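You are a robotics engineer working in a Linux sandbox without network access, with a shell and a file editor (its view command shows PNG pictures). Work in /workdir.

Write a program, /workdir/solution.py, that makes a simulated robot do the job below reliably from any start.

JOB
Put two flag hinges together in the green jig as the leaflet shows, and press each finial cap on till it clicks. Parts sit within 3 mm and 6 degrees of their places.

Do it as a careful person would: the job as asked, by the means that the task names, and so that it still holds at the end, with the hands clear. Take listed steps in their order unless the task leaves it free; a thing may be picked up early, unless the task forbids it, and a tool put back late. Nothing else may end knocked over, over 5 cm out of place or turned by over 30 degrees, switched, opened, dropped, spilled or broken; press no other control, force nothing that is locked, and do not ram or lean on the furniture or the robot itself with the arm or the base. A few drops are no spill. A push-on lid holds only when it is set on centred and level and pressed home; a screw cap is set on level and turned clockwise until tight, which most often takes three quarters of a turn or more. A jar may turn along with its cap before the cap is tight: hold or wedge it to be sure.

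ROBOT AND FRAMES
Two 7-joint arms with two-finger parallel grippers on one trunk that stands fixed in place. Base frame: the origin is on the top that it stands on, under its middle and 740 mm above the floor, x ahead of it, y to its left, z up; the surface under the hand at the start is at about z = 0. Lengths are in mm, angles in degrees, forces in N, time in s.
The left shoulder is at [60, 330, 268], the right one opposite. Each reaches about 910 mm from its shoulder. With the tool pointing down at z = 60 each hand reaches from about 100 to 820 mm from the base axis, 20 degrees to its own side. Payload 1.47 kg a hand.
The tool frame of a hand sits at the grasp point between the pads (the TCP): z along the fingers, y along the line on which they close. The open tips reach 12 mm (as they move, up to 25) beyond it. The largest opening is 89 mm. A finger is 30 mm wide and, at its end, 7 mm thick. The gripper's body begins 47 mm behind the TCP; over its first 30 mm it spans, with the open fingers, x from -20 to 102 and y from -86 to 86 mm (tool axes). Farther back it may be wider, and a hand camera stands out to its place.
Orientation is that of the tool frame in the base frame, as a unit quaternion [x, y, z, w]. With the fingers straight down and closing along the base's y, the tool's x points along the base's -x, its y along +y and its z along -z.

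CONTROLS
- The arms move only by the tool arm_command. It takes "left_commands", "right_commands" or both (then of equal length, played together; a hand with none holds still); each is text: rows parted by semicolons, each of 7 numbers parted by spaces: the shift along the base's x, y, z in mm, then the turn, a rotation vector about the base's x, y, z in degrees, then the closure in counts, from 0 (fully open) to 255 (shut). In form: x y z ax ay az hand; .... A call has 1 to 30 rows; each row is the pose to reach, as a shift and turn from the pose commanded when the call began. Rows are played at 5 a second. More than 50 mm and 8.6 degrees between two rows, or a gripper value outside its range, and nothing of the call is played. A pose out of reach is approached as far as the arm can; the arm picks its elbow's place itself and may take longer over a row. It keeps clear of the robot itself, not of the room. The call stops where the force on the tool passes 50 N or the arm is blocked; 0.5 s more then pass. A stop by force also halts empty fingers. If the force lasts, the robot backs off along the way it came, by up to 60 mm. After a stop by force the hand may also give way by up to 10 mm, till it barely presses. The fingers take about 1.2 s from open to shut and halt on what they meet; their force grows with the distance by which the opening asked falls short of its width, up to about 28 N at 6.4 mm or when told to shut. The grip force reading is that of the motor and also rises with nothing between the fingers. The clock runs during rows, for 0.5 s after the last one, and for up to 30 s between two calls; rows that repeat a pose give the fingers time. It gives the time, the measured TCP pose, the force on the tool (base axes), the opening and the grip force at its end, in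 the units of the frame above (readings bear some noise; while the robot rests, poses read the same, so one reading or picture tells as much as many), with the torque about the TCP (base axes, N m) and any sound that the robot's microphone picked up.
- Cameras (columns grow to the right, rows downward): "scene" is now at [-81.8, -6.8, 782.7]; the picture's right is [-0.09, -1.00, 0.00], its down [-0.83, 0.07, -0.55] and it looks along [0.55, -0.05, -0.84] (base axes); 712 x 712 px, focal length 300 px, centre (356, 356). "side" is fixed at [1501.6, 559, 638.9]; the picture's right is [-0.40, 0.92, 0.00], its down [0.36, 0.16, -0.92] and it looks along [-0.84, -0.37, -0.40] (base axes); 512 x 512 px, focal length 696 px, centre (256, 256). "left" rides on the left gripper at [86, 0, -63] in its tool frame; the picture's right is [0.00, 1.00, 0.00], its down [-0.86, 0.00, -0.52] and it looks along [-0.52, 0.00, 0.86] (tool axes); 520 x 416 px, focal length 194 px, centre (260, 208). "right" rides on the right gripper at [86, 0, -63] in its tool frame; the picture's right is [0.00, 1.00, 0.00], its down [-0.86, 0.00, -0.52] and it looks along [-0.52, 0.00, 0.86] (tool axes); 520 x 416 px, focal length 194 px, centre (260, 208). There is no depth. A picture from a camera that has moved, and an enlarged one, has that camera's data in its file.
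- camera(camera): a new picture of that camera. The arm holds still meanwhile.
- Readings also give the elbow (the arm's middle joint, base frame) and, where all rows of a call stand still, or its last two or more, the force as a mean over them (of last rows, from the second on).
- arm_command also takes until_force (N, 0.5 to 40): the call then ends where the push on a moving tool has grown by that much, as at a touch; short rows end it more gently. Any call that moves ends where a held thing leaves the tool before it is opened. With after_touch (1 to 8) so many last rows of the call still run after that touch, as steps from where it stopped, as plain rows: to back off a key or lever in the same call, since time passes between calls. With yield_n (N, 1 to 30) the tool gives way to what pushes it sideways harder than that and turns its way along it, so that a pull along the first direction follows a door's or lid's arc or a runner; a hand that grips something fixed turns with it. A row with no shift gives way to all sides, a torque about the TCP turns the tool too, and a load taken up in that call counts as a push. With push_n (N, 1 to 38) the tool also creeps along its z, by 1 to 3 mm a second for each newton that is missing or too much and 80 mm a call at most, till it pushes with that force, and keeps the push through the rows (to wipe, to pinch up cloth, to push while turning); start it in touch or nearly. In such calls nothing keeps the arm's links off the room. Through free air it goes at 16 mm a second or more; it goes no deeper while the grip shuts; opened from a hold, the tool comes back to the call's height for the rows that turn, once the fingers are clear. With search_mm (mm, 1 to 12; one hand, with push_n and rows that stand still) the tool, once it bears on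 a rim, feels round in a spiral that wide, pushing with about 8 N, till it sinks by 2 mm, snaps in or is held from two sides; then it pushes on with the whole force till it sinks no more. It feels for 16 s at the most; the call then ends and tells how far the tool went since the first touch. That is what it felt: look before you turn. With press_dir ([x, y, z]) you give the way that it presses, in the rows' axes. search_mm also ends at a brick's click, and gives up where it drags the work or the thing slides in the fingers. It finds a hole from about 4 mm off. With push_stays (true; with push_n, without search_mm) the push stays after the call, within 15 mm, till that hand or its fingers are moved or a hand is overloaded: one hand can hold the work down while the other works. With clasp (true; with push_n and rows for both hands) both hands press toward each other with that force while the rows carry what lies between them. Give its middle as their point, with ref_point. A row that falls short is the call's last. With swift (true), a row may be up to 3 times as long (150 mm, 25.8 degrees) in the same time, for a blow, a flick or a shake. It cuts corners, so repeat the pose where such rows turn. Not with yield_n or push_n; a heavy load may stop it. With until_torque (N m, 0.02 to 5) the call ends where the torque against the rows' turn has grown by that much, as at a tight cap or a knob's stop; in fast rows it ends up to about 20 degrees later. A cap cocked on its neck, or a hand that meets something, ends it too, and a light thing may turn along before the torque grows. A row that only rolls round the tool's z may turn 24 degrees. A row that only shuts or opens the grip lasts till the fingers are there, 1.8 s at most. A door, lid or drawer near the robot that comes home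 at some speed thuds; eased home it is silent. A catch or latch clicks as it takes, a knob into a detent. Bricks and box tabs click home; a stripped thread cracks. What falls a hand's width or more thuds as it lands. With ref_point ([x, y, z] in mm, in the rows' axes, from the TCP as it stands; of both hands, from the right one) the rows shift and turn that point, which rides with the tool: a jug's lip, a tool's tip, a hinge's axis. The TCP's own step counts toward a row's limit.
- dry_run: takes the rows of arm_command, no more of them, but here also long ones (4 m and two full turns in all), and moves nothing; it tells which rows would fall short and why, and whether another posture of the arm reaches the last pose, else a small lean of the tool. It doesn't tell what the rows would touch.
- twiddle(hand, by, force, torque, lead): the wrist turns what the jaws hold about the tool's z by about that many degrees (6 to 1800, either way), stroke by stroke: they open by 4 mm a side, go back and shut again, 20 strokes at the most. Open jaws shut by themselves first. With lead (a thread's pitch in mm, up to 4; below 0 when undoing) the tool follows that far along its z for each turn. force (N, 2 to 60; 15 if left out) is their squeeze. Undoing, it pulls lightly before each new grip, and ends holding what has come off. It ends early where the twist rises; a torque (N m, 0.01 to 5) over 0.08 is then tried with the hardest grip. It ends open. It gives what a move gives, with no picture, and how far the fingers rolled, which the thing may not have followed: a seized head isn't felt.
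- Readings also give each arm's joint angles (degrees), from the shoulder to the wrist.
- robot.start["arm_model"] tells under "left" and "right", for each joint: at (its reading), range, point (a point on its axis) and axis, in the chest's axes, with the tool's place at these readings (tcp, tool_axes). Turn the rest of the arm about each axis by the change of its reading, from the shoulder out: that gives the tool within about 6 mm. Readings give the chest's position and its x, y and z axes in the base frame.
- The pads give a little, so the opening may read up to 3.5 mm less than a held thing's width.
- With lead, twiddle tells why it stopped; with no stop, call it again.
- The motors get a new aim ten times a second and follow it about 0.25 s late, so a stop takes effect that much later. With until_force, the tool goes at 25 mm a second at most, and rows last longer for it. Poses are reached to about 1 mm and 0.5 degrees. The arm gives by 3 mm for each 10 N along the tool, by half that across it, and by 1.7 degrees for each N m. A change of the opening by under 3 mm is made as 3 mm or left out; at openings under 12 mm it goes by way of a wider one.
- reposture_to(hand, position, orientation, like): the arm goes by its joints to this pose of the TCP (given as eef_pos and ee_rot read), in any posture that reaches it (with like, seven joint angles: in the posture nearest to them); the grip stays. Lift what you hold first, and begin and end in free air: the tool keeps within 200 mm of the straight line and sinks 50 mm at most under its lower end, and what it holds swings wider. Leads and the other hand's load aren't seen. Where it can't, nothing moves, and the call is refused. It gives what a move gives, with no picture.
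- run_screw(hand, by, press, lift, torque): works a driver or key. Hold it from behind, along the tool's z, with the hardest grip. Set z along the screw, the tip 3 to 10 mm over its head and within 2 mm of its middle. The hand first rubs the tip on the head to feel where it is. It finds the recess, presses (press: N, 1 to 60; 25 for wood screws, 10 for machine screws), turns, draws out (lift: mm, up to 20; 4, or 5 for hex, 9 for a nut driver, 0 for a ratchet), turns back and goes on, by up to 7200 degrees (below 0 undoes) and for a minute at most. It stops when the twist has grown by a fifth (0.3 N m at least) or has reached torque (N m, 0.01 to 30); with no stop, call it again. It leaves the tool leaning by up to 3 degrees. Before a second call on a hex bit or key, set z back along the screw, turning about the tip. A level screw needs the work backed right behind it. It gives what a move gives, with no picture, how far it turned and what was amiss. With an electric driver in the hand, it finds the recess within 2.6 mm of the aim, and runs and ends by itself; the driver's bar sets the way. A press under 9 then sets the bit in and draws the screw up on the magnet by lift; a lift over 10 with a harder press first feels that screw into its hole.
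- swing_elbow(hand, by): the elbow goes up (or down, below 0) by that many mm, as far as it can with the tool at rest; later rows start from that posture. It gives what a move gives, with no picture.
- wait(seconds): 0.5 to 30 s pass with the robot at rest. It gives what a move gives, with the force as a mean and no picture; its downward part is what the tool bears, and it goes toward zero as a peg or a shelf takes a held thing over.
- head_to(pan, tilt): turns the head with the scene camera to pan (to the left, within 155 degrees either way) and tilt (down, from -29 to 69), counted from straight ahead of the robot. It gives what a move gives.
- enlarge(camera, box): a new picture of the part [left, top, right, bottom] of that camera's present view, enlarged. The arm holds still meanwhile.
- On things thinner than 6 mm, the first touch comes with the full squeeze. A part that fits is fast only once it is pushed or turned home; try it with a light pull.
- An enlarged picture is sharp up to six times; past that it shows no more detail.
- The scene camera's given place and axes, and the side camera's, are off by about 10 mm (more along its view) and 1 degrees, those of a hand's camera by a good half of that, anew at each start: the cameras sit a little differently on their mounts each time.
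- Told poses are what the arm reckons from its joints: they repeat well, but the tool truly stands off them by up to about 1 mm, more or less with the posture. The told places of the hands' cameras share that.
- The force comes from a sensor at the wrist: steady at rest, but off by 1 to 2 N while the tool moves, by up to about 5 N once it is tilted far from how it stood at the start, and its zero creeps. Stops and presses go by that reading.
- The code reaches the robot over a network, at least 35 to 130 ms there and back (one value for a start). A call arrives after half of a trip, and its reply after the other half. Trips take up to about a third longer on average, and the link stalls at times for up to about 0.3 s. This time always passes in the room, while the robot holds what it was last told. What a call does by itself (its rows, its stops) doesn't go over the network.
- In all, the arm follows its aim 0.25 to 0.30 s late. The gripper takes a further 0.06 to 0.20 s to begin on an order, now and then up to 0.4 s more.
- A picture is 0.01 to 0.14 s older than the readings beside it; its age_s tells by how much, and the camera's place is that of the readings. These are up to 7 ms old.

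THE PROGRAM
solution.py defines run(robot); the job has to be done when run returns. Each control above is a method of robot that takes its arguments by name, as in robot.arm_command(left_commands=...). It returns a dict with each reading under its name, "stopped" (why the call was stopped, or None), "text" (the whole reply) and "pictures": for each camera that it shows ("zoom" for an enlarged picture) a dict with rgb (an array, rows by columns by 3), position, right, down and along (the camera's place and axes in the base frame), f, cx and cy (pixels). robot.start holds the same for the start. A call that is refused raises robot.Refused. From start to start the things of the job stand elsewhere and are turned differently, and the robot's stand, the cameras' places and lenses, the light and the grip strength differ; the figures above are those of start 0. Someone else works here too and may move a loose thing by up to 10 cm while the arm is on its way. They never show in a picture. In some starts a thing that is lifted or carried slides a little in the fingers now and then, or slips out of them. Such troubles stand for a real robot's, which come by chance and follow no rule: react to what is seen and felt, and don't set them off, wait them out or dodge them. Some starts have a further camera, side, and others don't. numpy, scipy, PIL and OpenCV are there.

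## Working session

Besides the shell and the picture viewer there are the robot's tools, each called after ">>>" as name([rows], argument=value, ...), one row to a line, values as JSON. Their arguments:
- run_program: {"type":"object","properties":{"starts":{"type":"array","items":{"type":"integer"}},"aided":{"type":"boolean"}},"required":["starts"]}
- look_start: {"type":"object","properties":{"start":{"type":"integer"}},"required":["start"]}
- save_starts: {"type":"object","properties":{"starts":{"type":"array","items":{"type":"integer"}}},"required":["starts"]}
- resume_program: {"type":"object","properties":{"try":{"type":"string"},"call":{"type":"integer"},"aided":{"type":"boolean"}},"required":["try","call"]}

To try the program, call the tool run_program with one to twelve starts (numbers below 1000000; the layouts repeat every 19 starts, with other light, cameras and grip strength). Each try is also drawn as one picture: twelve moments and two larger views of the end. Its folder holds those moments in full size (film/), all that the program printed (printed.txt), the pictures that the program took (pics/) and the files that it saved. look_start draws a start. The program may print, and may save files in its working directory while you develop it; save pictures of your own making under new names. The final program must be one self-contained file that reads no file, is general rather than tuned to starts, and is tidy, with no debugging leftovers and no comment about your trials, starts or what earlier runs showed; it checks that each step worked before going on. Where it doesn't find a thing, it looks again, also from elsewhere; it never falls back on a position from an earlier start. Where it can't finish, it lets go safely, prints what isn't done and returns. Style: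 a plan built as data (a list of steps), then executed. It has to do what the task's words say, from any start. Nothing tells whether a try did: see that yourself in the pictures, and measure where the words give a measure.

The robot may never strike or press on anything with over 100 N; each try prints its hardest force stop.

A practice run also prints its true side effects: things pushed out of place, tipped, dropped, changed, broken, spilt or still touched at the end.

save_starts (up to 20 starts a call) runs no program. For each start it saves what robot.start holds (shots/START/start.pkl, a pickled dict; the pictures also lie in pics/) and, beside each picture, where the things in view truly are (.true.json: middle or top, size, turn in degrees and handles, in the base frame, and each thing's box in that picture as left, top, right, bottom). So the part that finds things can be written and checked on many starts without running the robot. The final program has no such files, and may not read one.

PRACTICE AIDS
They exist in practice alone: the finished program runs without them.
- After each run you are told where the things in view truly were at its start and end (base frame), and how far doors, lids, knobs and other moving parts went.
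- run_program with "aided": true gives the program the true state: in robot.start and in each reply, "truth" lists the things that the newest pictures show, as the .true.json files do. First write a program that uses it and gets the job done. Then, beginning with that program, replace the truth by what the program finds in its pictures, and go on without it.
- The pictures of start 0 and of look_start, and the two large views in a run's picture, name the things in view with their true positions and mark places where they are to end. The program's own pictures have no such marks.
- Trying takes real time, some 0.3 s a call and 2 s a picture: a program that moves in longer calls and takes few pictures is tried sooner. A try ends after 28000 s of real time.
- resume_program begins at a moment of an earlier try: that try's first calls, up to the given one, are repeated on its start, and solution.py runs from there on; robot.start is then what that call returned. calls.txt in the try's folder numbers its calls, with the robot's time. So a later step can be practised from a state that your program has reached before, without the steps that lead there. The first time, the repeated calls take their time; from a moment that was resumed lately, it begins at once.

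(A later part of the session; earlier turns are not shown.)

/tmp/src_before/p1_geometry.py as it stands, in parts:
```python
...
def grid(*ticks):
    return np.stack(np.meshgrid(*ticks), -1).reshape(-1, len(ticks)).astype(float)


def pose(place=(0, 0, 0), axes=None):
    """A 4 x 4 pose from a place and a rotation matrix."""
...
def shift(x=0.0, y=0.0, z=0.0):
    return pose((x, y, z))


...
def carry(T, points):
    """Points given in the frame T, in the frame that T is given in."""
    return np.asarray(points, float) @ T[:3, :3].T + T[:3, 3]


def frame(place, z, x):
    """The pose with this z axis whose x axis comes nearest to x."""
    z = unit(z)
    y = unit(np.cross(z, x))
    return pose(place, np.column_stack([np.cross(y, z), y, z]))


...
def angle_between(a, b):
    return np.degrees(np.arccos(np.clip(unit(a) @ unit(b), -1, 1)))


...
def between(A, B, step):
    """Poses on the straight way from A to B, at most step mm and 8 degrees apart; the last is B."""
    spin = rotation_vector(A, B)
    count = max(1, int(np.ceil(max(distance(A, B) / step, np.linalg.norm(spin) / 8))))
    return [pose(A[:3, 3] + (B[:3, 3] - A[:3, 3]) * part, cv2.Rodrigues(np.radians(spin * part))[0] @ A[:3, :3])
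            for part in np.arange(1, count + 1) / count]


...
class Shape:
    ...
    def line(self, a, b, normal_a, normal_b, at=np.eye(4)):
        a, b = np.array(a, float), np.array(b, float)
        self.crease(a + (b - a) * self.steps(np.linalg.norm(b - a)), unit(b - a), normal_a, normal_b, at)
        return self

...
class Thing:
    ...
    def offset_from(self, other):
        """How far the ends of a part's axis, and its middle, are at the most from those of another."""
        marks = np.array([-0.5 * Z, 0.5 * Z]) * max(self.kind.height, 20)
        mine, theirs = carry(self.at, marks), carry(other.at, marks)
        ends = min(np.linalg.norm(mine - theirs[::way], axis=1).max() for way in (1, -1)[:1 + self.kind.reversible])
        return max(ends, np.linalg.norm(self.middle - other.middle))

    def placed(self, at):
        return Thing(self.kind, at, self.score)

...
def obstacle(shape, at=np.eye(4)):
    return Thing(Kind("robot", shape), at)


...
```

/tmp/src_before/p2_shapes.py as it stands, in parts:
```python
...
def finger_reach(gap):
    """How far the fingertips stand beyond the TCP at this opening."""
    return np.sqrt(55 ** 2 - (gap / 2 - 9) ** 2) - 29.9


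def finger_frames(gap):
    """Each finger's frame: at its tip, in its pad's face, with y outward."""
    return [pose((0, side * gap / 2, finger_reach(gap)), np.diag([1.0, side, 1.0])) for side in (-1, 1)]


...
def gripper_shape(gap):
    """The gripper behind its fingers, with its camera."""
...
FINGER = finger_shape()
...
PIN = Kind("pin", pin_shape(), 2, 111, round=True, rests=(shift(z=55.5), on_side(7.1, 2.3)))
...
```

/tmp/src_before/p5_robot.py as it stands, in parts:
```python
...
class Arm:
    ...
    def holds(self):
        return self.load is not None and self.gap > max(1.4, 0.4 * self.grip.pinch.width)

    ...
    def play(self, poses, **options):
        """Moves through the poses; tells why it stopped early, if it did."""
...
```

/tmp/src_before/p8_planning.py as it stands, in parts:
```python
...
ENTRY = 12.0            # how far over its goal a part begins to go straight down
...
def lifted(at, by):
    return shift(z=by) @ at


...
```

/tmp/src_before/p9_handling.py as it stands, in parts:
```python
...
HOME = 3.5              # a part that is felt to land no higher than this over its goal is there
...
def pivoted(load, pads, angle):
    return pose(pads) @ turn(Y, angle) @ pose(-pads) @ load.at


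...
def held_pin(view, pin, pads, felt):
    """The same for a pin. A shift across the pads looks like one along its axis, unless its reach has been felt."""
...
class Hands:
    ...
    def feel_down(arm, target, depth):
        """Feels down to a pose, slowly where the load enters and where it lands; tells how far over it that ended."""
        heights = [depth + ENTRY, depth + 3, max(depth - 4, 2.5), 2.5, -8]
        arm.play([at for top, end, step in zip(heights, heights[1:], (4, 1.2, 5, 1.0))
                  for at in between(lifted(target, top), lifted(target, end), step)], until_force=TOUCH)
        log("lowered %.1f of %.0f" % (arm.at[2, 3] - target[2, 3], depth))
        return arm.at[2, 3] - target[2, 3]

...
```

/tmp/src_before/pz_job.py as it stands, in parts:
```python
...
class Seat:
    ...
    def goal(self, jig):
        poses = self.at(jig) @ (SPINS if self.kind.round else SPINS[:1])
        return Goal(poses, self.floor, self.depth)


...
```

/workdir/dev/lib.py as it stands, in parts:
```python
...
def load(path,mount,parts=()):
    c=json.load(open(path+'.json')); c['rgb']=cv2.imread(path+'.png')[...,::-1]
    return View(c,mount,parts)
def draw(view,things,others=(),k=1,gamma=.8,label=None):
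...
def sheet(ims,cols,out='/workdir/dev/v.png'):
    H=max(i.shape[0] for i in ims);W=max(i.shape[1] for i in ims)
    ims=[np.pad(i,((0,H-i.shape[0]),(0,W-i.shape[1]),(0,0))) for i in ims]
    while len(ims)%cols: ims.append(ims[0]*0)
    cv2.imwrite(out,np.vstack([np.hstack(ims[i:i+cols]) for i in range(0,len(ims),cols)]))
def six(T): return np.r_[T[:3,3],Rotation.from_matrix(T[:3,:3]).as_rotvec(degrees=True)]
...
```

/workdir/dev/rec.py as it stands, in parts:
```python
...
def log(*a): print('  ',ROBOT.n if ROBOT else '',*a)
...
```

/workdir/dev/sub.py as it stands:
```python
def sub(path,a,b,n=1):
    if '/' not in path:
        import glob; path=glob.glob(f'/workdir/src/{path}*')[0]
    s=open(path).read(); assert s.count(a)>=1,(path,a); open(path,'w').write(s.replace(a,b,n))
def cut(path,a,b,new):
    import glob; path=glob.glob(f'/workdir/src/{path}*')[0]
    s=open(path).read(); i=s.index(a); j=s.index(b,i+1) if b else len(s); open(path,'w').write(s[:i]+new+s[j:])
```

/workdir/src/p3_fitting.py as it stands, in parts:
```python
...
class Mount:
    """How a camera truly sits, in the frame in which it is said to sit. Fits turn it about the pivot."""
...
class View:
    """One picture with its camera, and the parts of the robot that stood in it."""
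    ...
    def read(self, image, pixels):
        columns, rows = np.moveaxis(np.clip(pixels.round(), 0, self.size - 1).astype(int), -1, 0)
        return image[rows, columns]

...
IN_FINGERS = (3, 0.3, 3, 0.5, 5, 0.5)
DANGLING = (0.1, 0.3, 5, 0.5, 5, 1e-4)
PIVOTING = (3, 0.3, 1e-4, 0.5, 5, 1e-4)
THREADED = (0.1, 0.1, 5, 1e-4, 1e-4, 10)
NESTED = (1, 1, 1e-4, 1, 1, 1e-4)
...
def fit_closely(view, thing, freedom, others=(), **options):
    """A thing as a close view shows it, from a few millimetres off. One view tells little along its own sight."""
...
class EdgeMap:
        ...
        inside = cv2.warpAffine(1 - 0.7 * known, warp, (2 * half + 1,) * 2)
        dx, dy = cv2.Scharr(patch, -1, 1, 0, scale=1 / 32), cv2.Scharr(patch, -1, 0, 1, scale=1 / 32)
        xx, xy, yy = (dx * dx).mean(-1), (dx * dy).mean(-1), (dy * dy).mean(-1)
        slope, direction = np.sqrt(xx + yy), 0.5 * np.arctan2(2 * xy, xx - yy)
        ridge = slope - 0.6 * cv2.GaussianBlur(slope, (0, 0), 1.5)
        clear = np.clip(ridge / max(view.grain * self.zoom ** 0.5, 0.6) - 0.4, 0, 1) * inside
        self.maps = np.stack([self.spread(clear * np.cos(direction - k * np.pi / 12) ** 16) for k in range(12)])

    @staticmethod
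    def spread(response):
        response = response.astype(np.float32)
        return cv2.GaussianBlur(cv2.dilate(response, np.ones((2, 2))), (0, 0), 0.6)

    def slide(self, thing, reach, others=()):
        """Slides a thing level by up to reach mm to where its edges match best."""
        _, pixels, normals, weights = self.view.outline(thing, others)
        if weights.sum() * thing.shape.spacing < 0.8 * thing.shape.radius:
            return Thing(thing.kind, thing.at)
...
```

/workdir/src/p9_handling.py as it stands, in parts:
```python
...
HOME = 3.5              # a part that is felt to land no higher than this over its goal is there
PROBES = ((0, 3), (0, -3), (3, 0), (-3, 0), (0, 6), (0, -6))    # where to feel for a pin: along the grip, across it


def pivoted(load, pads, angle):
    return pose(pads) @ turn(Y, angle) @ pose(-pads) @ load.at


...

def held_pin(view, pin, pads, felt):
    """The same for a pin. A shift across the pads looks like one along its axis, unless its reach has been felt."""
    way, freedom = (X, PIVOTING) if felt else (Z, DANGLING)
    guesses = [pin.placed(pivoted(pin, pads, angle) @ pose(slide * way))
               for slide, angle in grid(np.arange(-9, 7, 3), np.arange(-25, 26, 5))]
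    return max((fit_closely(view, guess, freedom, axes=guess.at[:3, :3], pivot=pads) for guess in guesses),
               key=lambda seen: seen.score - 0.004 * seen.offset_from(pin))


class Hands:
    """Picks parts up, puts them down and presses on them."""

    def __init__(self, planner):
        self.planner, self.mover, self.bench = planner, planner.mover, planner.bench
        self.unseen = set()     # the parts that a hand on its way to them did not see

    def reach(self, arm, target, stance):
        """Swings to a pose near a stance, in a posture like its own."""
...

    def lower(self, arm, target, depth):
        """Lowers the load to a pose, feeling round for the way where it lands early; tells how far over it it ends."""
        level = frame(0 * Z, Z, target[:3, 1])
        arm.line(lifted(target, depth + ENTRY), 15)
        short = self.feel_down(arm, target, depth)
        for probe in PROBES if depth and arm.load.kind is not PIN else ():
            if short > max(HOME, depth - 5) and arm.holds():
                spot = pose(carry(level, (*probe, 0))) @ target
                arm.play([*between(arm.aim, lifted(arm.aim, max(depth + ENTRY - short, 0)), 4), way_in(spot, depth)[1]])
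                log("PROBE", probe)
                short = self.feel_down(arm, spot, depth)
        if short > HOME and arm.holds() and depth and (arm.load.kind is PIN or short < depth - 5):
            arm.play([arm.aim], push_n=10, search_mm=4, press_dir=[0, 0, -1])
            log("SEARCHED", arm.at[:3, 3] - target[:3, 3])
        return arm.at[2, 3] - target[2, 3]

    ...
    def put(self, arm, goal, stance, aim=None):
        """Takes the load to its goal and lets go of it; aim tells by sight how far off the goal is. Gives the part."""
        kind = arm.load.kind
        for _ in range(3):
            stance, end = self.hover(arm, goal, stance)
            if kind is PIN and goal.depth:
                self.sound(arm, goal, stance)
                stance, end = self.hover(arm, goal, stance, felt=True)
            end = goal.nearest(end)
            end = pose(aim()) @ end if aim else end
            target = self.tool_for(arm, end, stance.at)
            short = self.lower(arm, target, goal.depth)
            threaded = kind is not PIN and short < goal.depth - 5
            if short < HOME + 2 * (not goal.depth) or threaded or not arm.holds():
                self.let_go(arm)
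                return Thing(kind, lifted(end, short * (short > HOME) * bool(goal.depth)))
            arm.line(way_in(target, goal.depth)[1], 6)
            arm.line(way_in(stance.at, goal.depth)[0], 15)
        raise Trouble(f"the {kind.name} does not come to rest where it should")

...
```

```bash
cd /workdir; awk '$1>=245 && $1<=345' runs/028_start17/out.txt | cut -c1-150 | head -42; cat > /tmp/a.py <<'E'
import sys; sys.path.insert(0,'/workdir/dev')
from lib import *
D=pickle.load(open('/tmp/pinloads.pkl','rb')); pads=(finger_reach(10)-7)*Z
R=pickle.load(open(f'/tmp/pinfits_new.pkl','rb')); hand=[obstacle(gripper_shape(10)),*(obstacle(FINGER,a) for a in finger_frames(10))]
ims=[]
for i,(run,n,felt,pic,err,at,c,tilt,tool) in enumerate(D):
    if run=='028_start17' and n in(260,267,282):
        m=Mount(); m.error=err; v=View(pic,m,hand); pin=Thing(PIN,at)
        b=max([Thing(PIN,a,sc) for a,sc in R[i]],key=lambda t:t.score-.004*t.offset_from(pin))
        print(n,six(b.at),b.at[:3,2],c,tilt,tool[:3,2],(tool@b.at)[:3,2])
        im=draw(v,[b],k=2); ims.append(im[:,380:660]); ims.append(draw(v,[],k=2)[:,420:620])
sheet(ims,6)
E
python3 /tmp/a.py
```

```text
   247 examined pin [529.6 101.1   7. ] tilt 92 s7.5 True
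   247 transfer left pin [529.6 101.1   7. ] tilt 92 s7.5 w 10 21 hold [ 3.7  0.  30.4] tilts 40 -52 cost 18.7 to [394. 147.  64.] cpu 295
   250 sight [0.  1.4 0. ] [ 0.   0.  -0.5] 0.40
   252 sight [-0.4 -0.4  0. ] [-0.  -0.  -0.2] 0.40
   254 at grip [-0.1  0.4 -1.6  0.  -0.1 -0.1]
   255 skim True 1.006073791424626 [-0.6  0.5  2.1]
   260 SLID [-0.1  0.4  1.3] [-0.4 -4.8  0.5] 0.77 gap 10.0
   262 load [-0.3  0.1  0.3] [ 0.1  0.4 -0.1] 0.76 gap 10.0
   264 sound -0.6144424368853407
   267 load [ 1.  -0.1 -1.2] [ 0.  -0.3 -0. ] 0.75 gap 9.6
   268 aim [ 0.6 -0.6 -1.2] 0.90
   270 lowered 8.1 of 9
   271 SEARCHED [3.4 0.2 5.8]
   275 SLID [-1.2 -0.1 -0.1] [ 0.1 -3.5 -0.1] 0.72 gap 10.0
   277 SLID [-0.7 -0.  -1.5] [-0.   3.1  0. ] 0.73 gap 10.0
   279 sound 0.3963324173064393
   282 load [-0.8 -0.   1.8] [ 0.1 -0.1 -0. ] 0.74 gap 10.0
   283 aim [ 0.5 -0.5 -1. ] 0.89
   285 lowered 7.7 of 9
   286 SEARCHED [ 0.7 -0.3  4.7]
   290 SLID [-2.3  0.2 -3. ] [-0.3  2.6  0.4] 0.68 gap 10.0
   292 load [ 0.3 -0.1 -0.6] [-0.1 -0.8 -0. ] 0.71 gap 10.0
   294 sound 0.4824691577632052
   297 SLID [-1.4 -0.1  2.1] [ 0.2  1.2 -0.2] 0.76 gap 10.0
   299 load [0.1 0.  0.3] [-0.  -0.5 -0. ] 0.74 gap 10.0
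   300 aim [ 0.3 -0.7 -1.1] 0.87
   302 lowered 7.7 of 9
   303 SEARCHED [1.4 3.  5. ]
   305 TROUBLE the pin does not come to rest where it should
   307 SLID [-1.8 -0.1 -1.2] [-0.7  2.1  0.9] 0.74 gap 10.0
   309 load [-0.2  0.2  0.2] [0.1 0.2 0.1] 0.66 gap 10.0
   311 lowered -0.4 of 0
   317 examined pin [488.4  28.5  55.5] tilt 0 s3.7 True
   317 transfer left pin [488.4  28.5  55.5] tilt 0 s3.7 w 10 21 hold [ 0.  0. 41.] tilts 0 0 cost 2.2 to [394. 147.  64.] cpu 315
   320 sight [-0.   0.4 -0. ] [-0.  0. -0.] 0.82
   322 sight [ 0.2  0.1 -0. ] [-0.  0.  0.] 0.84
   324 at grip [ 0.   0.2  0.1  0.2 -0.3 -0.1]
   328 SLID [-1.   0.2  2.5] [-0.4 -2.   0. ] 0.75 gap 10.0
   330 SLID [ 0.6  0.  -3.7] [0.  1.5 0. ] 0.74 gap 10.0
   332 sound 1.1304807003325692
   335 load [-1.3 -0.   0. ] [0.  0.6 0. ] 0.78 gap 10.0
   336 aim [ 0.8 -0.2 -0.3] 0.90
260 [   3.62    0.36   31.77    0.33 -132.27    0.66] [-0.74 -0.01 -0.67] [ 3.05 -0.02 30.87] 1 [-0.56  0.56 -0.61] [ 0.06 -0.05  1.  ]
267 [   3.88    0.31   30.51    0.27 -132.15    0.49] [-0.74 -0.01 -0.67] [ 3.02  0.34 31.39] 5 [-0.63  0.38 -0.67] [-0.01 -0.    1.  ]
282 [   1.46    0.23   31.      0.27 -132.69    0.33] [-0.74 -0.01 -0.68] [ 1.01 -0.51 30.33] 8 [-0.6   0.36 -0.71] [-0.04  0.02  1.  ]
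```

View /workdir/dev/v.png

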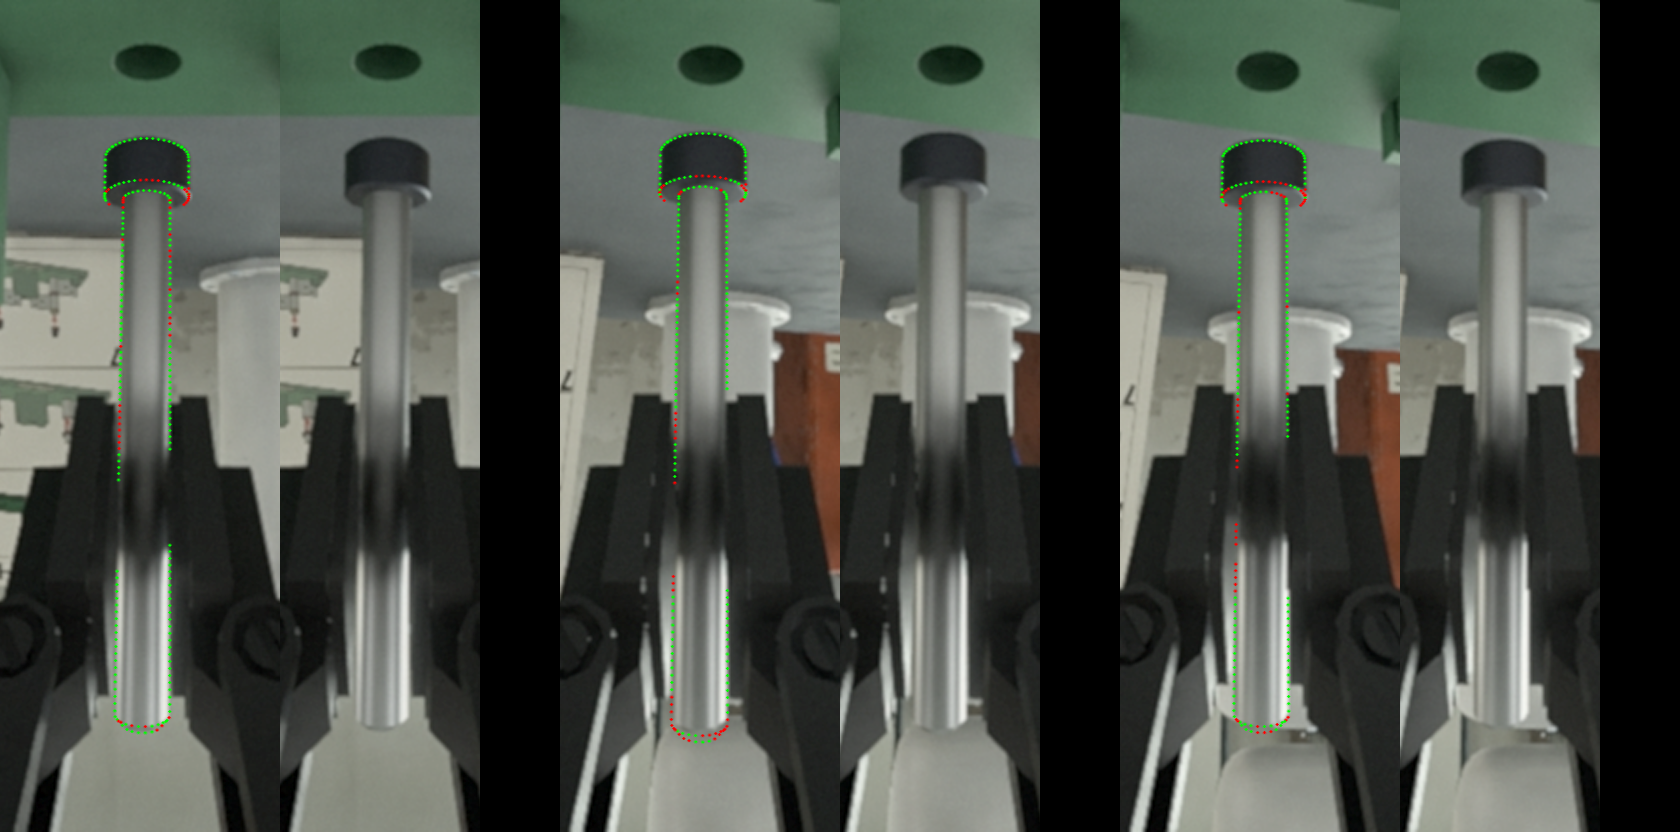

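```bash
cd /workdir; python3 - <<'E'
exec(open('dev/sub.py').read())
sub('p3','''DANGLING = (0.1, 0.3, 5, 0.5, 5, 1e-4)
PIVOTING = (3, 0.3, 1e-4, 0.5, 5, 1e-4)
''','''DANGLING = (0.1, 0.3, 0.2, 0.5, 0.17, 1e-4)
PIVOTING = (0.15, 0.3, 0.07, 0.5, 0.2, 1e-4)
''')
cut('p9','def held_pin','class Hands','''def held_pin(view, pin, pads, felt):
    """The same for a pin. A shift across the pads looks like one along its axis, unless its reach has been felt."""
    way, freedom = (X, PIVOTING) if felt else (Z, DANGLING)
    guesses = [pin.placed(pivoted(pin, pads, angle) @ pose(slide * way))
               for slide, angle in grid(np.arange(-9, 7, 3), np.arange(-25, 26, 5))]
    return max((fit_closely(view, guess, freedom, axes=guess.at[:3, :3], pivot=pads) for guess in guesses),
               key=lambda seen: seen.score - np.interp(seen.offset_from(pin), (0, 4, 50), (0, 0.05, 0.15)))


''')
E
cat > dev/e_pin2.py <<'E'
import sys; sys.path.insert(0,'/workdir/dev')
from lib import *
D=pickle.load(open('/tmp/pinloads.pkl','rb'))
hand=[obstacle(gripper_shape(10)),*(obstacle(FINGER,a) for a in finger_frames(10))]
pads=(finger_reach(10)-7)*Z
first=[d for i,d in enumerate(D) if i==0 or D[i-1][0]!=d[0] or d[1]-D[i-1][1]>12]
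for run,n,felt,pic,err,at,c,tilt,tool in first[int(sys.argv[1])::2]:
    if c is None: continue
    m=Mount(); m.error=err; v=View(pic,m,hand); pin=Thing(PIN,at)
    A=frame(0*Z,at[:3,2],Y)[:3,:3]
    f=lambda b:'%5.1f %5.1f t%4.1f'%(*((b.middle-c)@A)[1:],angle_between((tool@b.at)[:3,2],Z))
    b=held_pin(v,pin,pads,False); s=f(pin)+' |'+f(b)
    for e in(-.7,.7):
        b2=held_pin(v,b.placed(b.at@shift(z=(c-b.middle)@b.at[:3,2]+e)),pads,True); s+=' |'+f(b2)
    print(run[1:3],'%2s %3d'%(run[9:],n),'t%2d'%(tilt or 0),'%3.0f'%(np.sign(tool[2,0])*angle_between(tool[:3,2],-Z)),s)
E
python3 dev/e_pin2.py 0 > /tmp/o0 & python3 dev/e_pin2.py 1 > /tmp/o1; wait; cat /tmp/o0 /tmp/o1 | sort
```

```text
26  3 135 t 1 -15  -2.5  -0.6 t 0.1 | -1.8  -0.9 t 1.1 | -1.4  -0.8 t 1.4 |  0.8   0.4 t 0.1
26  3 160 t 0  -7   1.3  -0.4 t 0.1 |  0.9   0.2 t 0.5 | -1.2  -0.8 t 0.8 |  1.0   0.5 t 0.7
26  4 153 t 0 -15   0.9  -0.4 t 0.1 |  0.5   0.4 t 0.5 | -0.0  -0.6 t 0.9 |  0.5   0.6 t 0.7
26  4 170 t 1 -15   1.4  -0.1 t 0.2 |  0.6   0.4 t 1.1 | -1.8  -0.7 t 0.5 |  0.5   0.6 t 1.4
26  5 188 t 0  -7   2.0   1.0 t 0.1 |  1.1   1.3 t 1.4 |  0.2  -0.7 t 2.3 |  0.5   0.9 t 1.5
26  5 223 t 1   0   0.4   0.7 t 0.2 |  0.0   0.8 t 0.5 | -0.5  -0.6 t 0.7 | -0.1   0.7 t 0.5
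26  6 206 t 0  -0  -0.6   0.0 t 0.2 | -0.3  -0.6 t 0.4 | -0.3  -0.7 t 0.5 |  1.6   0.8 t 0.7
26  6 223 t 0  -0  -0.7   0.4 t 0.3 | -0.5  -0.6 t 0.2 | -0.5  -0.7 t 0.1 |  1.3   0.8 t 1.0
26  7 170 t 1  -7   0.0  -0.5 t 0.1 | -0.5   0.1 t 0.6 | -1.0  -0.4 t 0.4 | -0.2   0.5 t 0.7
26  7 196 t 1  -0   0.5   0.4 t 0.4 |  0.3   0.9 t 0.6 | -1.7  -0.8 t 1.0 |  0.1   0.7 t 0.6
26  8  92 t 0   0   0.7  -0.2 t 0.2 |  0.2   0.8 t 0.4 | -1.8  -0.9 t 0.6 |  0.1   0.7 t 0.4
26  8 127 t 0   0  -0.2  -0.3 t 0.2 | -0.5   0.2 t 0.3 | -1.1  -0.5 t 0.1 | -0.2   0.6 t 0.5
27  5 189 t 2  -7  -0.3   0.8 t 0.1 |  0.1   0.2 t 0.7 | -0.3  -0.4 t 1.0 |  0.5   0.5 t 0.7
27  5 206 t 2   0  -1.7   0.5 t 0.0 | -1.4  -2.6 t 0.5 | -1.1  -0.6 t 1.4 | -0.3   0.5 t 1.0
27  6 194 t 1   0  -0.8  -0.3 t 0.1 | -0.4  -3.4 t 0.7 |  0.3  -0.8 t 1.3 |  2.2   0.7 t 0.5
27  6 213 t 3   0  -2.5   0.9 t 0.2 | -1.1  -1.1 t 4.2 | -1.1  -0.9 t 3.8 |  0.8   0.7 t 2.8
27  9  80 t 0 -15  -1.9   0.0 t 0.2 | -2.3  -2.0 t 0.5 | -2.0  -0.5 t 0.8 |  0.2   0.6 t 1.0
27  9 105 t 0   7  -0.5  -0.4 t 0.1 | -0.5  -0.6 t 0.1 | -0.6  -0.7 t 0.1 |  0.2   0.5 t 0.4
27 10 187 t 1  15  -0.8   0.9 t 0.2 | -0.5   1.3 t 0.9 |  3.3  -0.8 t 3.8 | -0.6   0.7 t 1.2
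27 10 208 t 1  -0  -1.4   0.2 t 0.2 | -0.9   0.3 t 0.7 | -1.3  -0.5 t 1.2 | -0.5   0.6 t 0.7
27 11 146 t 2   8  -3.6  -0.8 t 0.1 | -3.2  -7.0 t 0.6 | -0.3  -0.8 t 0.4 | -0.5   0.8 t 1.1
27 11 165 t 3   0  -4.6  -0.8 t 0.3 | -3.0  -2.5 t 4.6 | -1.3  -0.7 t 3.5 | -2.5   0.4 t 5.1
27 11 287 t95   5  -1.9   0.5 t92.2 | -2.4   0.9 t93.0 | -2.4  -1.1 t97.9 | -2.6   0.8 t93.7
27 11 315 t 0 -52  -0.0  -0.4 t 0.0 | -0.3   0.6 t 0.5 | -1.1  -0.1 t 1.9 | -0.6   0.7 t 0.6
27 12 194 t 2 -15  -5.3   0.5 t 0.1 | -5.1  -2.6 t 0.3 | -3.0  -0.5 t 0.3 | -4.1   0.7 t 1.5
27 12 249 t 1  15  -1.1   0.6 t 0.1 | -0.8   0.4 t 0.5 | -1.3  -0.6 t 0.9 | -0.6   0.7 t 0.5
27 12 266 t 0  -7  -0.0  -0.1 t 0.1 | -0.1  -0.2 t 0.0 | -0.5  -0.5 t 0.2 |  0.3   0.3 t 0.4
28 12 298 t 2  15  -0.8   1.8 t 0.2 | -0.8  -4.4 t 0.5 |  1.4  -0.7 t 1.2 |  1.4   0.8 t 0.5
28 12 320 t 0   0  -0.4   0.5 t 0.1 | -0.5   0.5 t 0.1 | -0.8  -0.7 t 0.4 | -0.5   0.7 t 0.2
28 14 151 t 0  15  -0.1   1.2 t 0.2 | -0.6   1.5 t 0.7 | -2.5  -0.9 t 0.2 | -1.1   0.8 t 0.5
28 14 177 t 0   0   1.1  -0.5 t 0.3 |  0.5   0.4 t 0.4 | -1.6  -0.9 t 0.5 |  0.5   0.6 t 0.6
28 15 158 t 0   8  -0.4  -0.0 t 0.2 | -0.6   0.3 t 0.4 | -1.3  -0.5 t 0.4 | -0.5   0.6 t 0.4
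28 15 187 t 0  -0  -0.1   0.6 t 0.1 | -0.4   1.0 t 0.5 | -2.8  -0.7 t 0.6 | -0.7   0.8 t 0.4
28 16 112 t 0 -15  -3.9   0.9 t 0.1 | -3.7  -5.0 t 0.5 | -0.9  -0.4 t 0.8 |  1.1   0.8 t 0.6
28 16 140 t 0 -15   0.2  -0.2 t 0.1 |  0.2  -0.5 t 0.3 |  0.1  -0.6 t 0.2 |  2.2   0.6 t 1.5
28 17 159 t 0   0   0.7   0.6 t 0.4 |  0.2   1.4 t 0.6 | -0.4  -0.7 t 1.5 | -0.4   0.9 t 0.5
28 17 216 t 0  -0   0.9   0.5 t 0.2 |  0.5   1.2 t 0.7 | -2.0  -0.7 t 0.2 | -0.1   0.8 t 0.7
28 17 260 t 1 -52   0.7  -0.2 t 0.2 | -0.5  -1.3 t 5.2 | -0.3  -0.9 t 4.7 |  0.1   0.2 t 1.0
28 17 328 t 0  -0   0.6  -0.2 t 0.2 |  0.1   0.9 t 0.8 | -2.1  -0.8 t 0.5 | -0.2   0.8 t 0.8
```

```bash
cd /workdir; python3 - <<'E'
exec(open('dev/sub.py').read())
cut('p9','PROBES =','def pivoted','''
# Where to feel for a pin's tip, and for a socket: along the grip and across it.
TIP_PROBES = ((0, 3), (0, -3), (3, 0), (-3, 0), (0, 6), (0, -6))
SOCKET_PROBES = ((0, 1.4), (0, -1.4), (0, 2.8), (0, -2.8), (0, 4.2), (0, -4.2))


def has_entered(kind, short, depth):
    """Whether a part that lands so far over its goal has found the way down to it."""
    return short < max(depth - (2.5 if kind is PIN else 5), HOME + 2 * (not depth))


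''')
cut('p9','''        level = frame(0 * Z, Z, target[:3, 1])''','''    @staticmethod
    def let_go''','''        kind, level = arm.load.kind, frame(0 * Z, Z, target[:3, 1])
        arm.line(lifted(target, depth + ENTRY), 15)
        short = self.feel_down(arm, target, depth)
        for probe in (SOCKET_PROBES if kind is PIN else TIP_PROBES) if depth else ():
            if not has_entered(kind, short, depth) and arm.holds():
                spot, free = pose(carry(level, (*probe, 0))) @ target, lifted(arm.aim, max(depth + ENTRY - short, 0))
                arm.play([*between(arm.aim, free, 4), lifted(spot, depth + ENTRY)])
                log("PROBE", probe)
                short = self.feel_down(arm, spot, depth)
        if short > HOME and arm.holds() and depth and (kind is PIN or has_entered(kind, short, depth)):
            arm.play([arm.aim], push_n=10, search_mm=4, press_dir=[0, 0, -1])
            log("SEARCHED", arm.at[:3, 3] - target[:3, 3])
        return arm.at[2, 3] - target[2, 3]

''')
sub('p9','''            threaded = kind is not PIN and short < goal.depth - 5
            if short < HOME + 2 * (not goal.depth) or threaded or not arm.holds():''','''            if has_entered(kind, short, goal.depth) or not arm.holds():''')
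E
grep -h -A8 "transfer.* pin " runs/02[678]*/out.txt | grep -E "lowered|SEARCH" | awk '{print $2,$3,$4,$5}' | tr '\n' ';'; echo; awk '$1>=305 && $1<=400' runs/028_start15/out.txt | cut -c1-170; sed -n '314,322p;360,366p' runs/028_start15/cmds.txt | cut -c1-200
```

```text
lowered -0.0 of 9;lowered 9.3 of 9;SEARCHED [-1.9 -3.3 0.2];lowered 0.6 of 9;lowered 10.1 of 9;SEARCHED [ 3. -0.9;lowered 2.2 of 9;lowered 8.4 of 9;SEARCHED [2.5 0.1 0.6];lowered -0.2 of 9;lowered 0.4 of 9;lowered 8.0 of 9;SEARCHED [ 1.1 -2.;lowered 7.9 of 9;SEARCHED [-0.1 0.3 -0.6];lowered 6.6 of 9;SEARCHED [-4.4 2.9 -1.7];lowered 7.7 of 9;SEARCHED [ 1.3 -0.1;lowered 0.1 of 9;lowered 7.7 of 9;SEARCHED [0.2 1.3 0.3];lowered -1.9 of 9;lowered 1.6 of 9;lowered 1.4 of 0;lowered 0.4 of 9;lowered 0.5 of 9;lowered -0.0 of 9;lowered 0.4 of 9;lowered 6.5 of 9;SEARCHED [ 0.2 1.2;lowered -0.2 of 9;lowered -0.5 of 9;lowered 0.1 of 9;lowered 0.1 of 9;lowered 0.2 of 9;lowered 7.6 of 9;lowered 0.1 of 9;lowered -0.1 of 9;lowered 9.0 of 9;lowered -0.0 of 9;lowered 7.2 of 9;
   305 lowered 0.3 of 53
   308 check [-0.1  0.5 -0.1] [-0.   0.1 -0.1] 0.91
   308 transfer left leaf [336.  458.3   5.8] tilt 90 s13.3 w 64.8 75.8 hold [  8.  -23.4  11.2] tilts 0 0 cost 36.3 to [ 306. -113.    9.] cpu 361
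   311 sight [-0.1 -0.1 -0. ] [-0. -0.  0.] 0.73
   313 sight [0.1 0.1 0. ] [-0.  -0.  -0.1] 0.80
   315 at grip [-0.5  0.1 -0.2 -0.1  0.1  0.1]
   316 skim True 0.042527150972194505 [0.3 0.3 0.3]
   320 TROUBLE the fingers did not close on the leaf
   324 examined leaf [350.5 442.4  14.7] tilt 88 s9.0 True
   324 transfer left leaf [350.5 442.4  14.7] tilt 88 s9.0 w 64.8 75.8 hold [-8.  23.4 22.4] tilts 55 -38 cost 29.3 to [ 329. -136.   20.] cpu 386
   327 sight [ 3.2  0.6 -1.5] [0.6 1.3 2.2] 0.35
   329 sight [ 0.2 -0.7  0.1] [-0.1 -0.5 -1.6] 0.45
   331 at grip [ 0.3  0.  -0.6 -0.1 -0.2  0.2]
   334 TROUBLE the fingers did not close on the leaf
   338 examined leaf [361.1 421.4  16.2] tilt 85 s8.6 True
   338 transfer right leaf [361.1 421.4  16.2] tilt 85 s8.6 w 64.8 75.8 hold [ 3.8 23.4 19. ] tilts -26 60 cost 31.2 to [ 306. -113.   20.] cpu 417
   345 sight [-0.7 -1.  -1.5] [-1.6 -1.   1.4] 0.13
   346 TROUBLE the leaf is not seen where it was
   350 examined leaf [361.9 421.2   5.8] tilt 90 s13.5 True
   350 transfer left leaf [361.9 421.2   5.8] tilt 90 s13.5 w 64.8 75.8 hold [  8.  -23.4  11.2] tilts 0 0 cost 40.6 to [ 306. -160.    9.] cpu 457
   356 sight [-1.   0.7 -0. ] [-0.  -0.  -0.4] 0.84
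   358 sight [-0.1 -0.   0. ] [-0.   0.  -0.2] 0.87
   360 at grip [-0.2  0.2 -0.7 -0.1 -0.1 -0.2]
   361 skim True -0.2574735512916888 [0.4 0.5 0.5]
   365 TROUBLE the fingers did not close on the leaf
   369 examined leaf [375.6 405.1  18.6] tilt 87 s8.9 True
   369 transfer left leaf [375.6 405.1  18.6] tilt 87 s8.9 w 64.8 75.8 hold [-4.6 23.4 18.1] tilts -34 52 cost 26.5 to [ 306. -160.   20.] cpu 494
   374 sight [ 0.3 -2.5 -2.1] [-5.9 -3.5  3.3] 0.18
   375 TROUBLE the leaf is not seen where it was
   379 examined leaf [376.9 402.6   8.7] tilt 90 s11.3 True
   383 examined leaf [376.5 402.6   5.8] tilt 90 s14.7 True
314 780.8 arm_ l 8  0.10 0.06 -35.00 -0.00 -0.00 -0.06 38 {'until_force': 5.0} -> [329.6, 453.7, 25.0] F [0.0, 0.3, 0.2] gap 75.2 0.1   
315 782.2 arm_ l 4  0.00 -0.00 -5.00 0.00 0.00 0.00 38 {'until_force': 5.0} -> [329.1, 453.2, 20.4] F [-0.2, 0.3, 0.1] gap 75.2 0.0   
316 784.0 arm_ l 9  0.00 0.00 -6.48 0.00 0.00 0.00 38 {'until_force': 3} -> [329.7, 453.5, 17.3] F [0.3, 0.3, 0.3] gap 75.2 0.0  STOP stopped in row 6 (left hand): the force on the tool changed by as 
317 784.9 arm_ l 1 -0.25 0.12 3.28 0.08 0.14 0.13 38  -> [329.2, 453.5, 20.9] F [0.1, 0.1, 0.2] gap 75.2 0.0   
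318 786.9 arm_ l 1 0.00 0.00 0.00 0.00 0.00 0.00 255  -> [331.8, 455.9, 28.8] F [-4.5, 4.0, 17.8] gap 44.8 21.5   
319 789.6 arm_ l 1 0.00 0.00 0.00 0.00 0.00 0.00 38  -> [332.7, 456.2, 31.0] F [0.0, 0.3, 0.2] gap 75.6 0.1   
320 791.6 arm_ l 7  -2.30 -2.23 91.44 0.67 0.93 -0.18 38  -> [326.6, 451.9, 112.4] F [-0.2, 0.0, 0.0] gap 75.9 0.0   
321 794.4 repo l 1   -> [335.5, 381.2, 222.4] F [-0.1, 0.2, -0.2] gap 75.6 0.1 dq 1  
322 enlarge {'camera': 'left', 'box': [146, 40, 369, 219]}
360 938.8 arm_ l 4  -0.00 -0.00 -5.00 0.00 0.00 0.00 38 {'until_force': 5.0} -> [353.9, 417.4, 20.9] F [0.5, 0.4, 0.3] gap 75.9 0.1   
361 940.7 arm_ l 9  0.00 0.00 -6.48 0.00 0.00 0.00 38 {'until_force': 3} -> [353.9, 417.5, 17.0] F [0.4, 0.5, 0.5] gap 75.9 0.1  STOP stopped in row 7 (left hand): the force on the tool changed by as 
362 941.5 arm_ l 1 0.04 0.19 3.28 0.14 -0.08 -0.25 38  -> [354.6, 417.9, 20.4] F [0.4, 0.3, 0.4] gap 75.9 0.1   
363 943.7 arm_ l 1 0.00 0.00 0.00 0.00 0.00 0.00 255  -> [356.3, 420.6, 28.3] F [-5.7, 3.6, 20.2] gap 44.4 25.2   
364 946.5 arm_ l 1 0.00 0.00 0.00 0.00 0.00 0.00 38  -> [357.6, 421.1, 32.1] F [0.1, 0.4, 0.4] gap 75.2 0.1   
365 948.5 arm_ l 6  -2.53 -4.14 88.14 1.17 0.92 1.40 38  -> [351.5, 414.0, 108.9] F [0.6, 0.3, 0.2] gap 75.2 0.0   
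366 951.2 repo l 1   -> [360.4, 345.0, 222.3] F [0.4, 0.3, 0.3] gap 75.2 0.1 dq 0  
```

```bash
cd /workdir; python3 - <<'E'
exec(open('dev/sub.py').read())
cut('p9','''    def lower(self''','''    @staticmethod
    def let_go''','''    @staticmethod
    def wriggle(arm, target):
        """Works a load that has landed early down to a pose; tells how far over it that ended."""
        if arm.at[2, 3] - target[2, 3] > HOME and arm.holds():
            arm.play([arm.aim], push_n=10, search_mm=4, press_dir=[0, 0, -1])
            log("SEARCHED", arm.at[:3, 3] - target[:3, 3])
        return arm.at[2, 3] - target[2, 3]

    def lower(self, arm, target, depth):
        """Lowers the load to a pose, feeling round for the way where it lands early; tells how far over it it ends."""
        kind, level = arm.load.kind, frame(0 * Z, Z, target[:3, 1])
        arm.line(lifted(target, depth + ENTRY), 15)
        short = self.feel_down(arm, target, depth)
        if not depth:
            return short
        if kind is PIN:
            short = self.wriggle(arm, target)
        for probe in SOCKET_PROBES if kind is PIN else TIP_PROBES:
            if not has_entered(kind, short, depth) and arm.holds():
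                spot, free = pose(carry(level, (*probe, 0))) @ target, lifted(arm.aim, max(depth + ENTRY - short, 0))
                arm.play([*between(arm.aim, free, 4), lifted(spot, depth + ENTRY)])
                log("PROBE", probe)
                short = self.feel_down(arm, spot, depth)
        return self.wriggle(arm, target) if has_entered(kind, short, depth) else short

''')
import glob,re
for d in sorted(glob.glob('runs/02[3-8]_*')):
    try: L=open(d+'/out.txt').read().split('\n'); C=open(d+'/cmds.txt').read().split('\n')
    except: continue
    for i,l in enumerate(L):
        if 'transfer' in l and ('w 64.8' in l or 'washer' in l and any('skim' in x for x in L[i:i+6])):
            n=int(l.split()[0]); sk=[x for x in L[i+1:i+6] if 'skim' in x]
            c=[x for x in C if x and x.split()[0].isdigit() and n<int(x.split()[0])<n+20 and ' 255 ' in x][:1]
            print(d[5:],n,re.search(r'w .*tilts \S+ \S+',l).group(0),'skim %.1f'%float(sk[0].split()[3]) if sk else '',c and c[0].split('F')[1][:34])
E
```

```text
023_start1 253 w 22 33 hold [ 0.   0.  23.3] tilts 0 0 skim -3.7  [0.4, 0.7, 0.3] gap 21.8 27.4   
023_start1 272 w 22 33 hold [ 0.   0.  23.3] tilts 0 0 skim -2.7  [0.4, 0.6, 0.0] gap 21.8 28.4   
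023_start2 311 w 64.8 75.8 hold [ -2.9 -23.4  19.9] tilts -30 -30   [0.6, 0.0, 0.5] gap 64.6 27.2   
023_start4 281 w 64.8 75.8 hold [ 5.  23.4 23.4] tilts -38 52   [0.5, -0.5, 0.3] gap 64.8 27.3   
026_start3 291 w 22 33 hold [-14.    0.   22.8] tilts 15 15 skim -4.0  [-0.4, -0.3, -0.1] gap 22.0 27.6 
026_start4 285 w 64.8 75.8 hold [ 5.  23.4 20.4] tilts -38 53   [-1.5, 1.6, 2.8] gap 64.8 27.4   
026_start4 339 w 22 33 hold [ 0.   0.  23.3] tilts 0 0 skim -3.4  [0.3, -0.4, 0.1] gap 21.2 27.9   
026_start5 346 w 64.8 75.8 hold [ -0.  -23.4  11.2] tilts 0 0 skim -1.0  [-0.8, -0.6, 0.7] gap 64.4 27.6  
026_start5 367 w 64.8 75.8 hold [  2.2 -23.4  15.8] tilts -30 60 skim 0.8  [-0.8, -0.4, 0.7] gap 64.4 27.1  
026_start6 314 w 64.8 75.8 hold [ -1.  -23.4  15.1] tilts 14 0   [0.5, 0.1, 0.3] gap 64.8 27.3   
026_start7 398 w 22 33 hold [ 0.   0.  23.3] tilts 0 0 skim -3.5  [-0.3, -0.4, 0.7] gap 21.2 27.7  
026_start8 173 w 64.8 75.8 hold [ -0.1 -23.4  22.7] tilts 30 30   [0.1, -0.3, 0.3] gap 64.4 27.4   
026_start8 267 w 64.8 75.8 hold [ -4.5 -23.4  17.7] tilts 52 -38 skim 0.6  [-2.2, 0.7, 3.0] gap 64.4 27.8   
026_start8 313 w 64.8 75.8 hold [ 2.2 23.4 15.8] tilts -30 60 skim 1.4  [-1.7, -0.2, 0.6] gap 64.4 27.3  
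026_start8 359 w 22 33 hold [ 0.   0.  23.3] tilts 0 0 skim -3.3  [-0.9, -0.6, 0.4] gap 22.0 28.0  
026_start8 378 w 22 33 hold [ 0.   0.  23.3] tilts 0 0 skim -3.8  [-0.5, -0.4, 0.2] gap 22.0 28.1  
027_start10 336 w 22 33 hold [ 0.   0.  23.3] tilts 0 0 skim -2.8  [0.1, 0.1, 0.3] gap 21.2 28.1   
027_start11 443 w 64.8 75.8 hold [ -4.5 -23.4  17.7] tilts 52 -38 skim 0.7  [-0.1, 0.6, 1.5] gap 64.3 27.3   
027_start11 506 w 22 33 hold [ 0.   0.  23.3] tilts 0 0 skim -3.8  [0.3, 0.4, 0.3] gap 21.1 28.2   
027_start5 328 w 64.8 75.8 hold [ -0.  -23.4  11.2] tilts 0 0 skim -0.8  [-1.1, -0.5, 0.8] gap 64.4 27.4  
027_start5 348 w 64.8 75.8 hold [  2.2 -23.4  15.8] tilts -30 60 skim 0.7  [-0.5, -0.2, 0.7] gap 64.4 27.2  
027_start6 306 w 64.8 75.8 hold [ -1.  -23.4  15.1] tilts 14 0   [0.7, 0.0, 0.4] gap 64.8 26.9   
027_start6 338 w 64.8 75.8 hold [  2.8 -23.4  14.4] tilts -22 -22  []
027_start6 357 w 64.8 75.8 hold [-2.2 23.4 15.8] tilts 30 30 skim 1.3  [-0.2, 0.2, -0.1] gap 64.8 26.8  
027_start6 380 w 64.8 75.8 hold [  2.2 -23.4  15.8] tilts -30 60 skim 0.7  [-0.5, -0.3, 0.4] gap 64.4 27.1  
027_start6 441 w 22 33 hold [ 0.   0.  23.3] tilts 0 0 skim -3.3  [0.4, 0.0, 0.4] gap 21.3 27.7   
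028_start14 299 w 64.8 75.8 hold [ 2.2 23.4 15.8] tilts -30 60 skim 1.1  [-0.8, 0.1, 0.6] gap 64.5 26.9   
028_start14 336 w 22 33 hold [ 0.   0.  23.3] tilts 0 0 skim -3.9  [-0.1, -0.2, 0.2] gap 21.6 27.9  
028_start15 308 w 64.8 75.8 hold [  8.  -23.4  11.2] tilts 0 0 skim 0.0  [-4.5, 4.0, 17.8] gap 44.8 21.5  
028_start15 324 w 64.8 75.8 hold [-8.  23.4 22.4] tilts 55 -38   [-0.4, 0.5, 1.7] gap 17.1 27.7  S
028_start15 338 w 64.8 75.8 hold [ 3.8 23.4 19. ] tilts -26 60  []
028_start15 350 w 64.8 75.8 hold [  8.  -23.4  11.2] tilts 0 0 skim -0.3  [-5.7, 3.6, 20.2] gap 44.4 25.2  
028_start15 369 w 64.8 75.8 hold [-4.6 23.4 18.1] tilts -34 52  []
028_start16 255 w 64.8 75.8 hold [-4.5 23.4 17.7] tilts 52 -38 skim 0.7  [0.8, -0.2, 0.8] gap 64.4 27.4   
028_start17 434 w 64.8 75.8 hold [  2.2 -23.4  15.8] tilts -30 60 skim 1.2  [0.0, -0.7, 0.8] gap 64.4 27.4   
028_start17 473 w 22 33 hold [ 0.   0.  23.3] tilts 0 0 skim -3.9  [0.5, 0.0, 0.7] gap 21.5 27.5   
028_start17 494 w 22 33 hold [ 0.   0.  23.3] tilts 0 0 skim -3.8  [0.6, -0.1, 0.5] gap 21.8 28.3   
```

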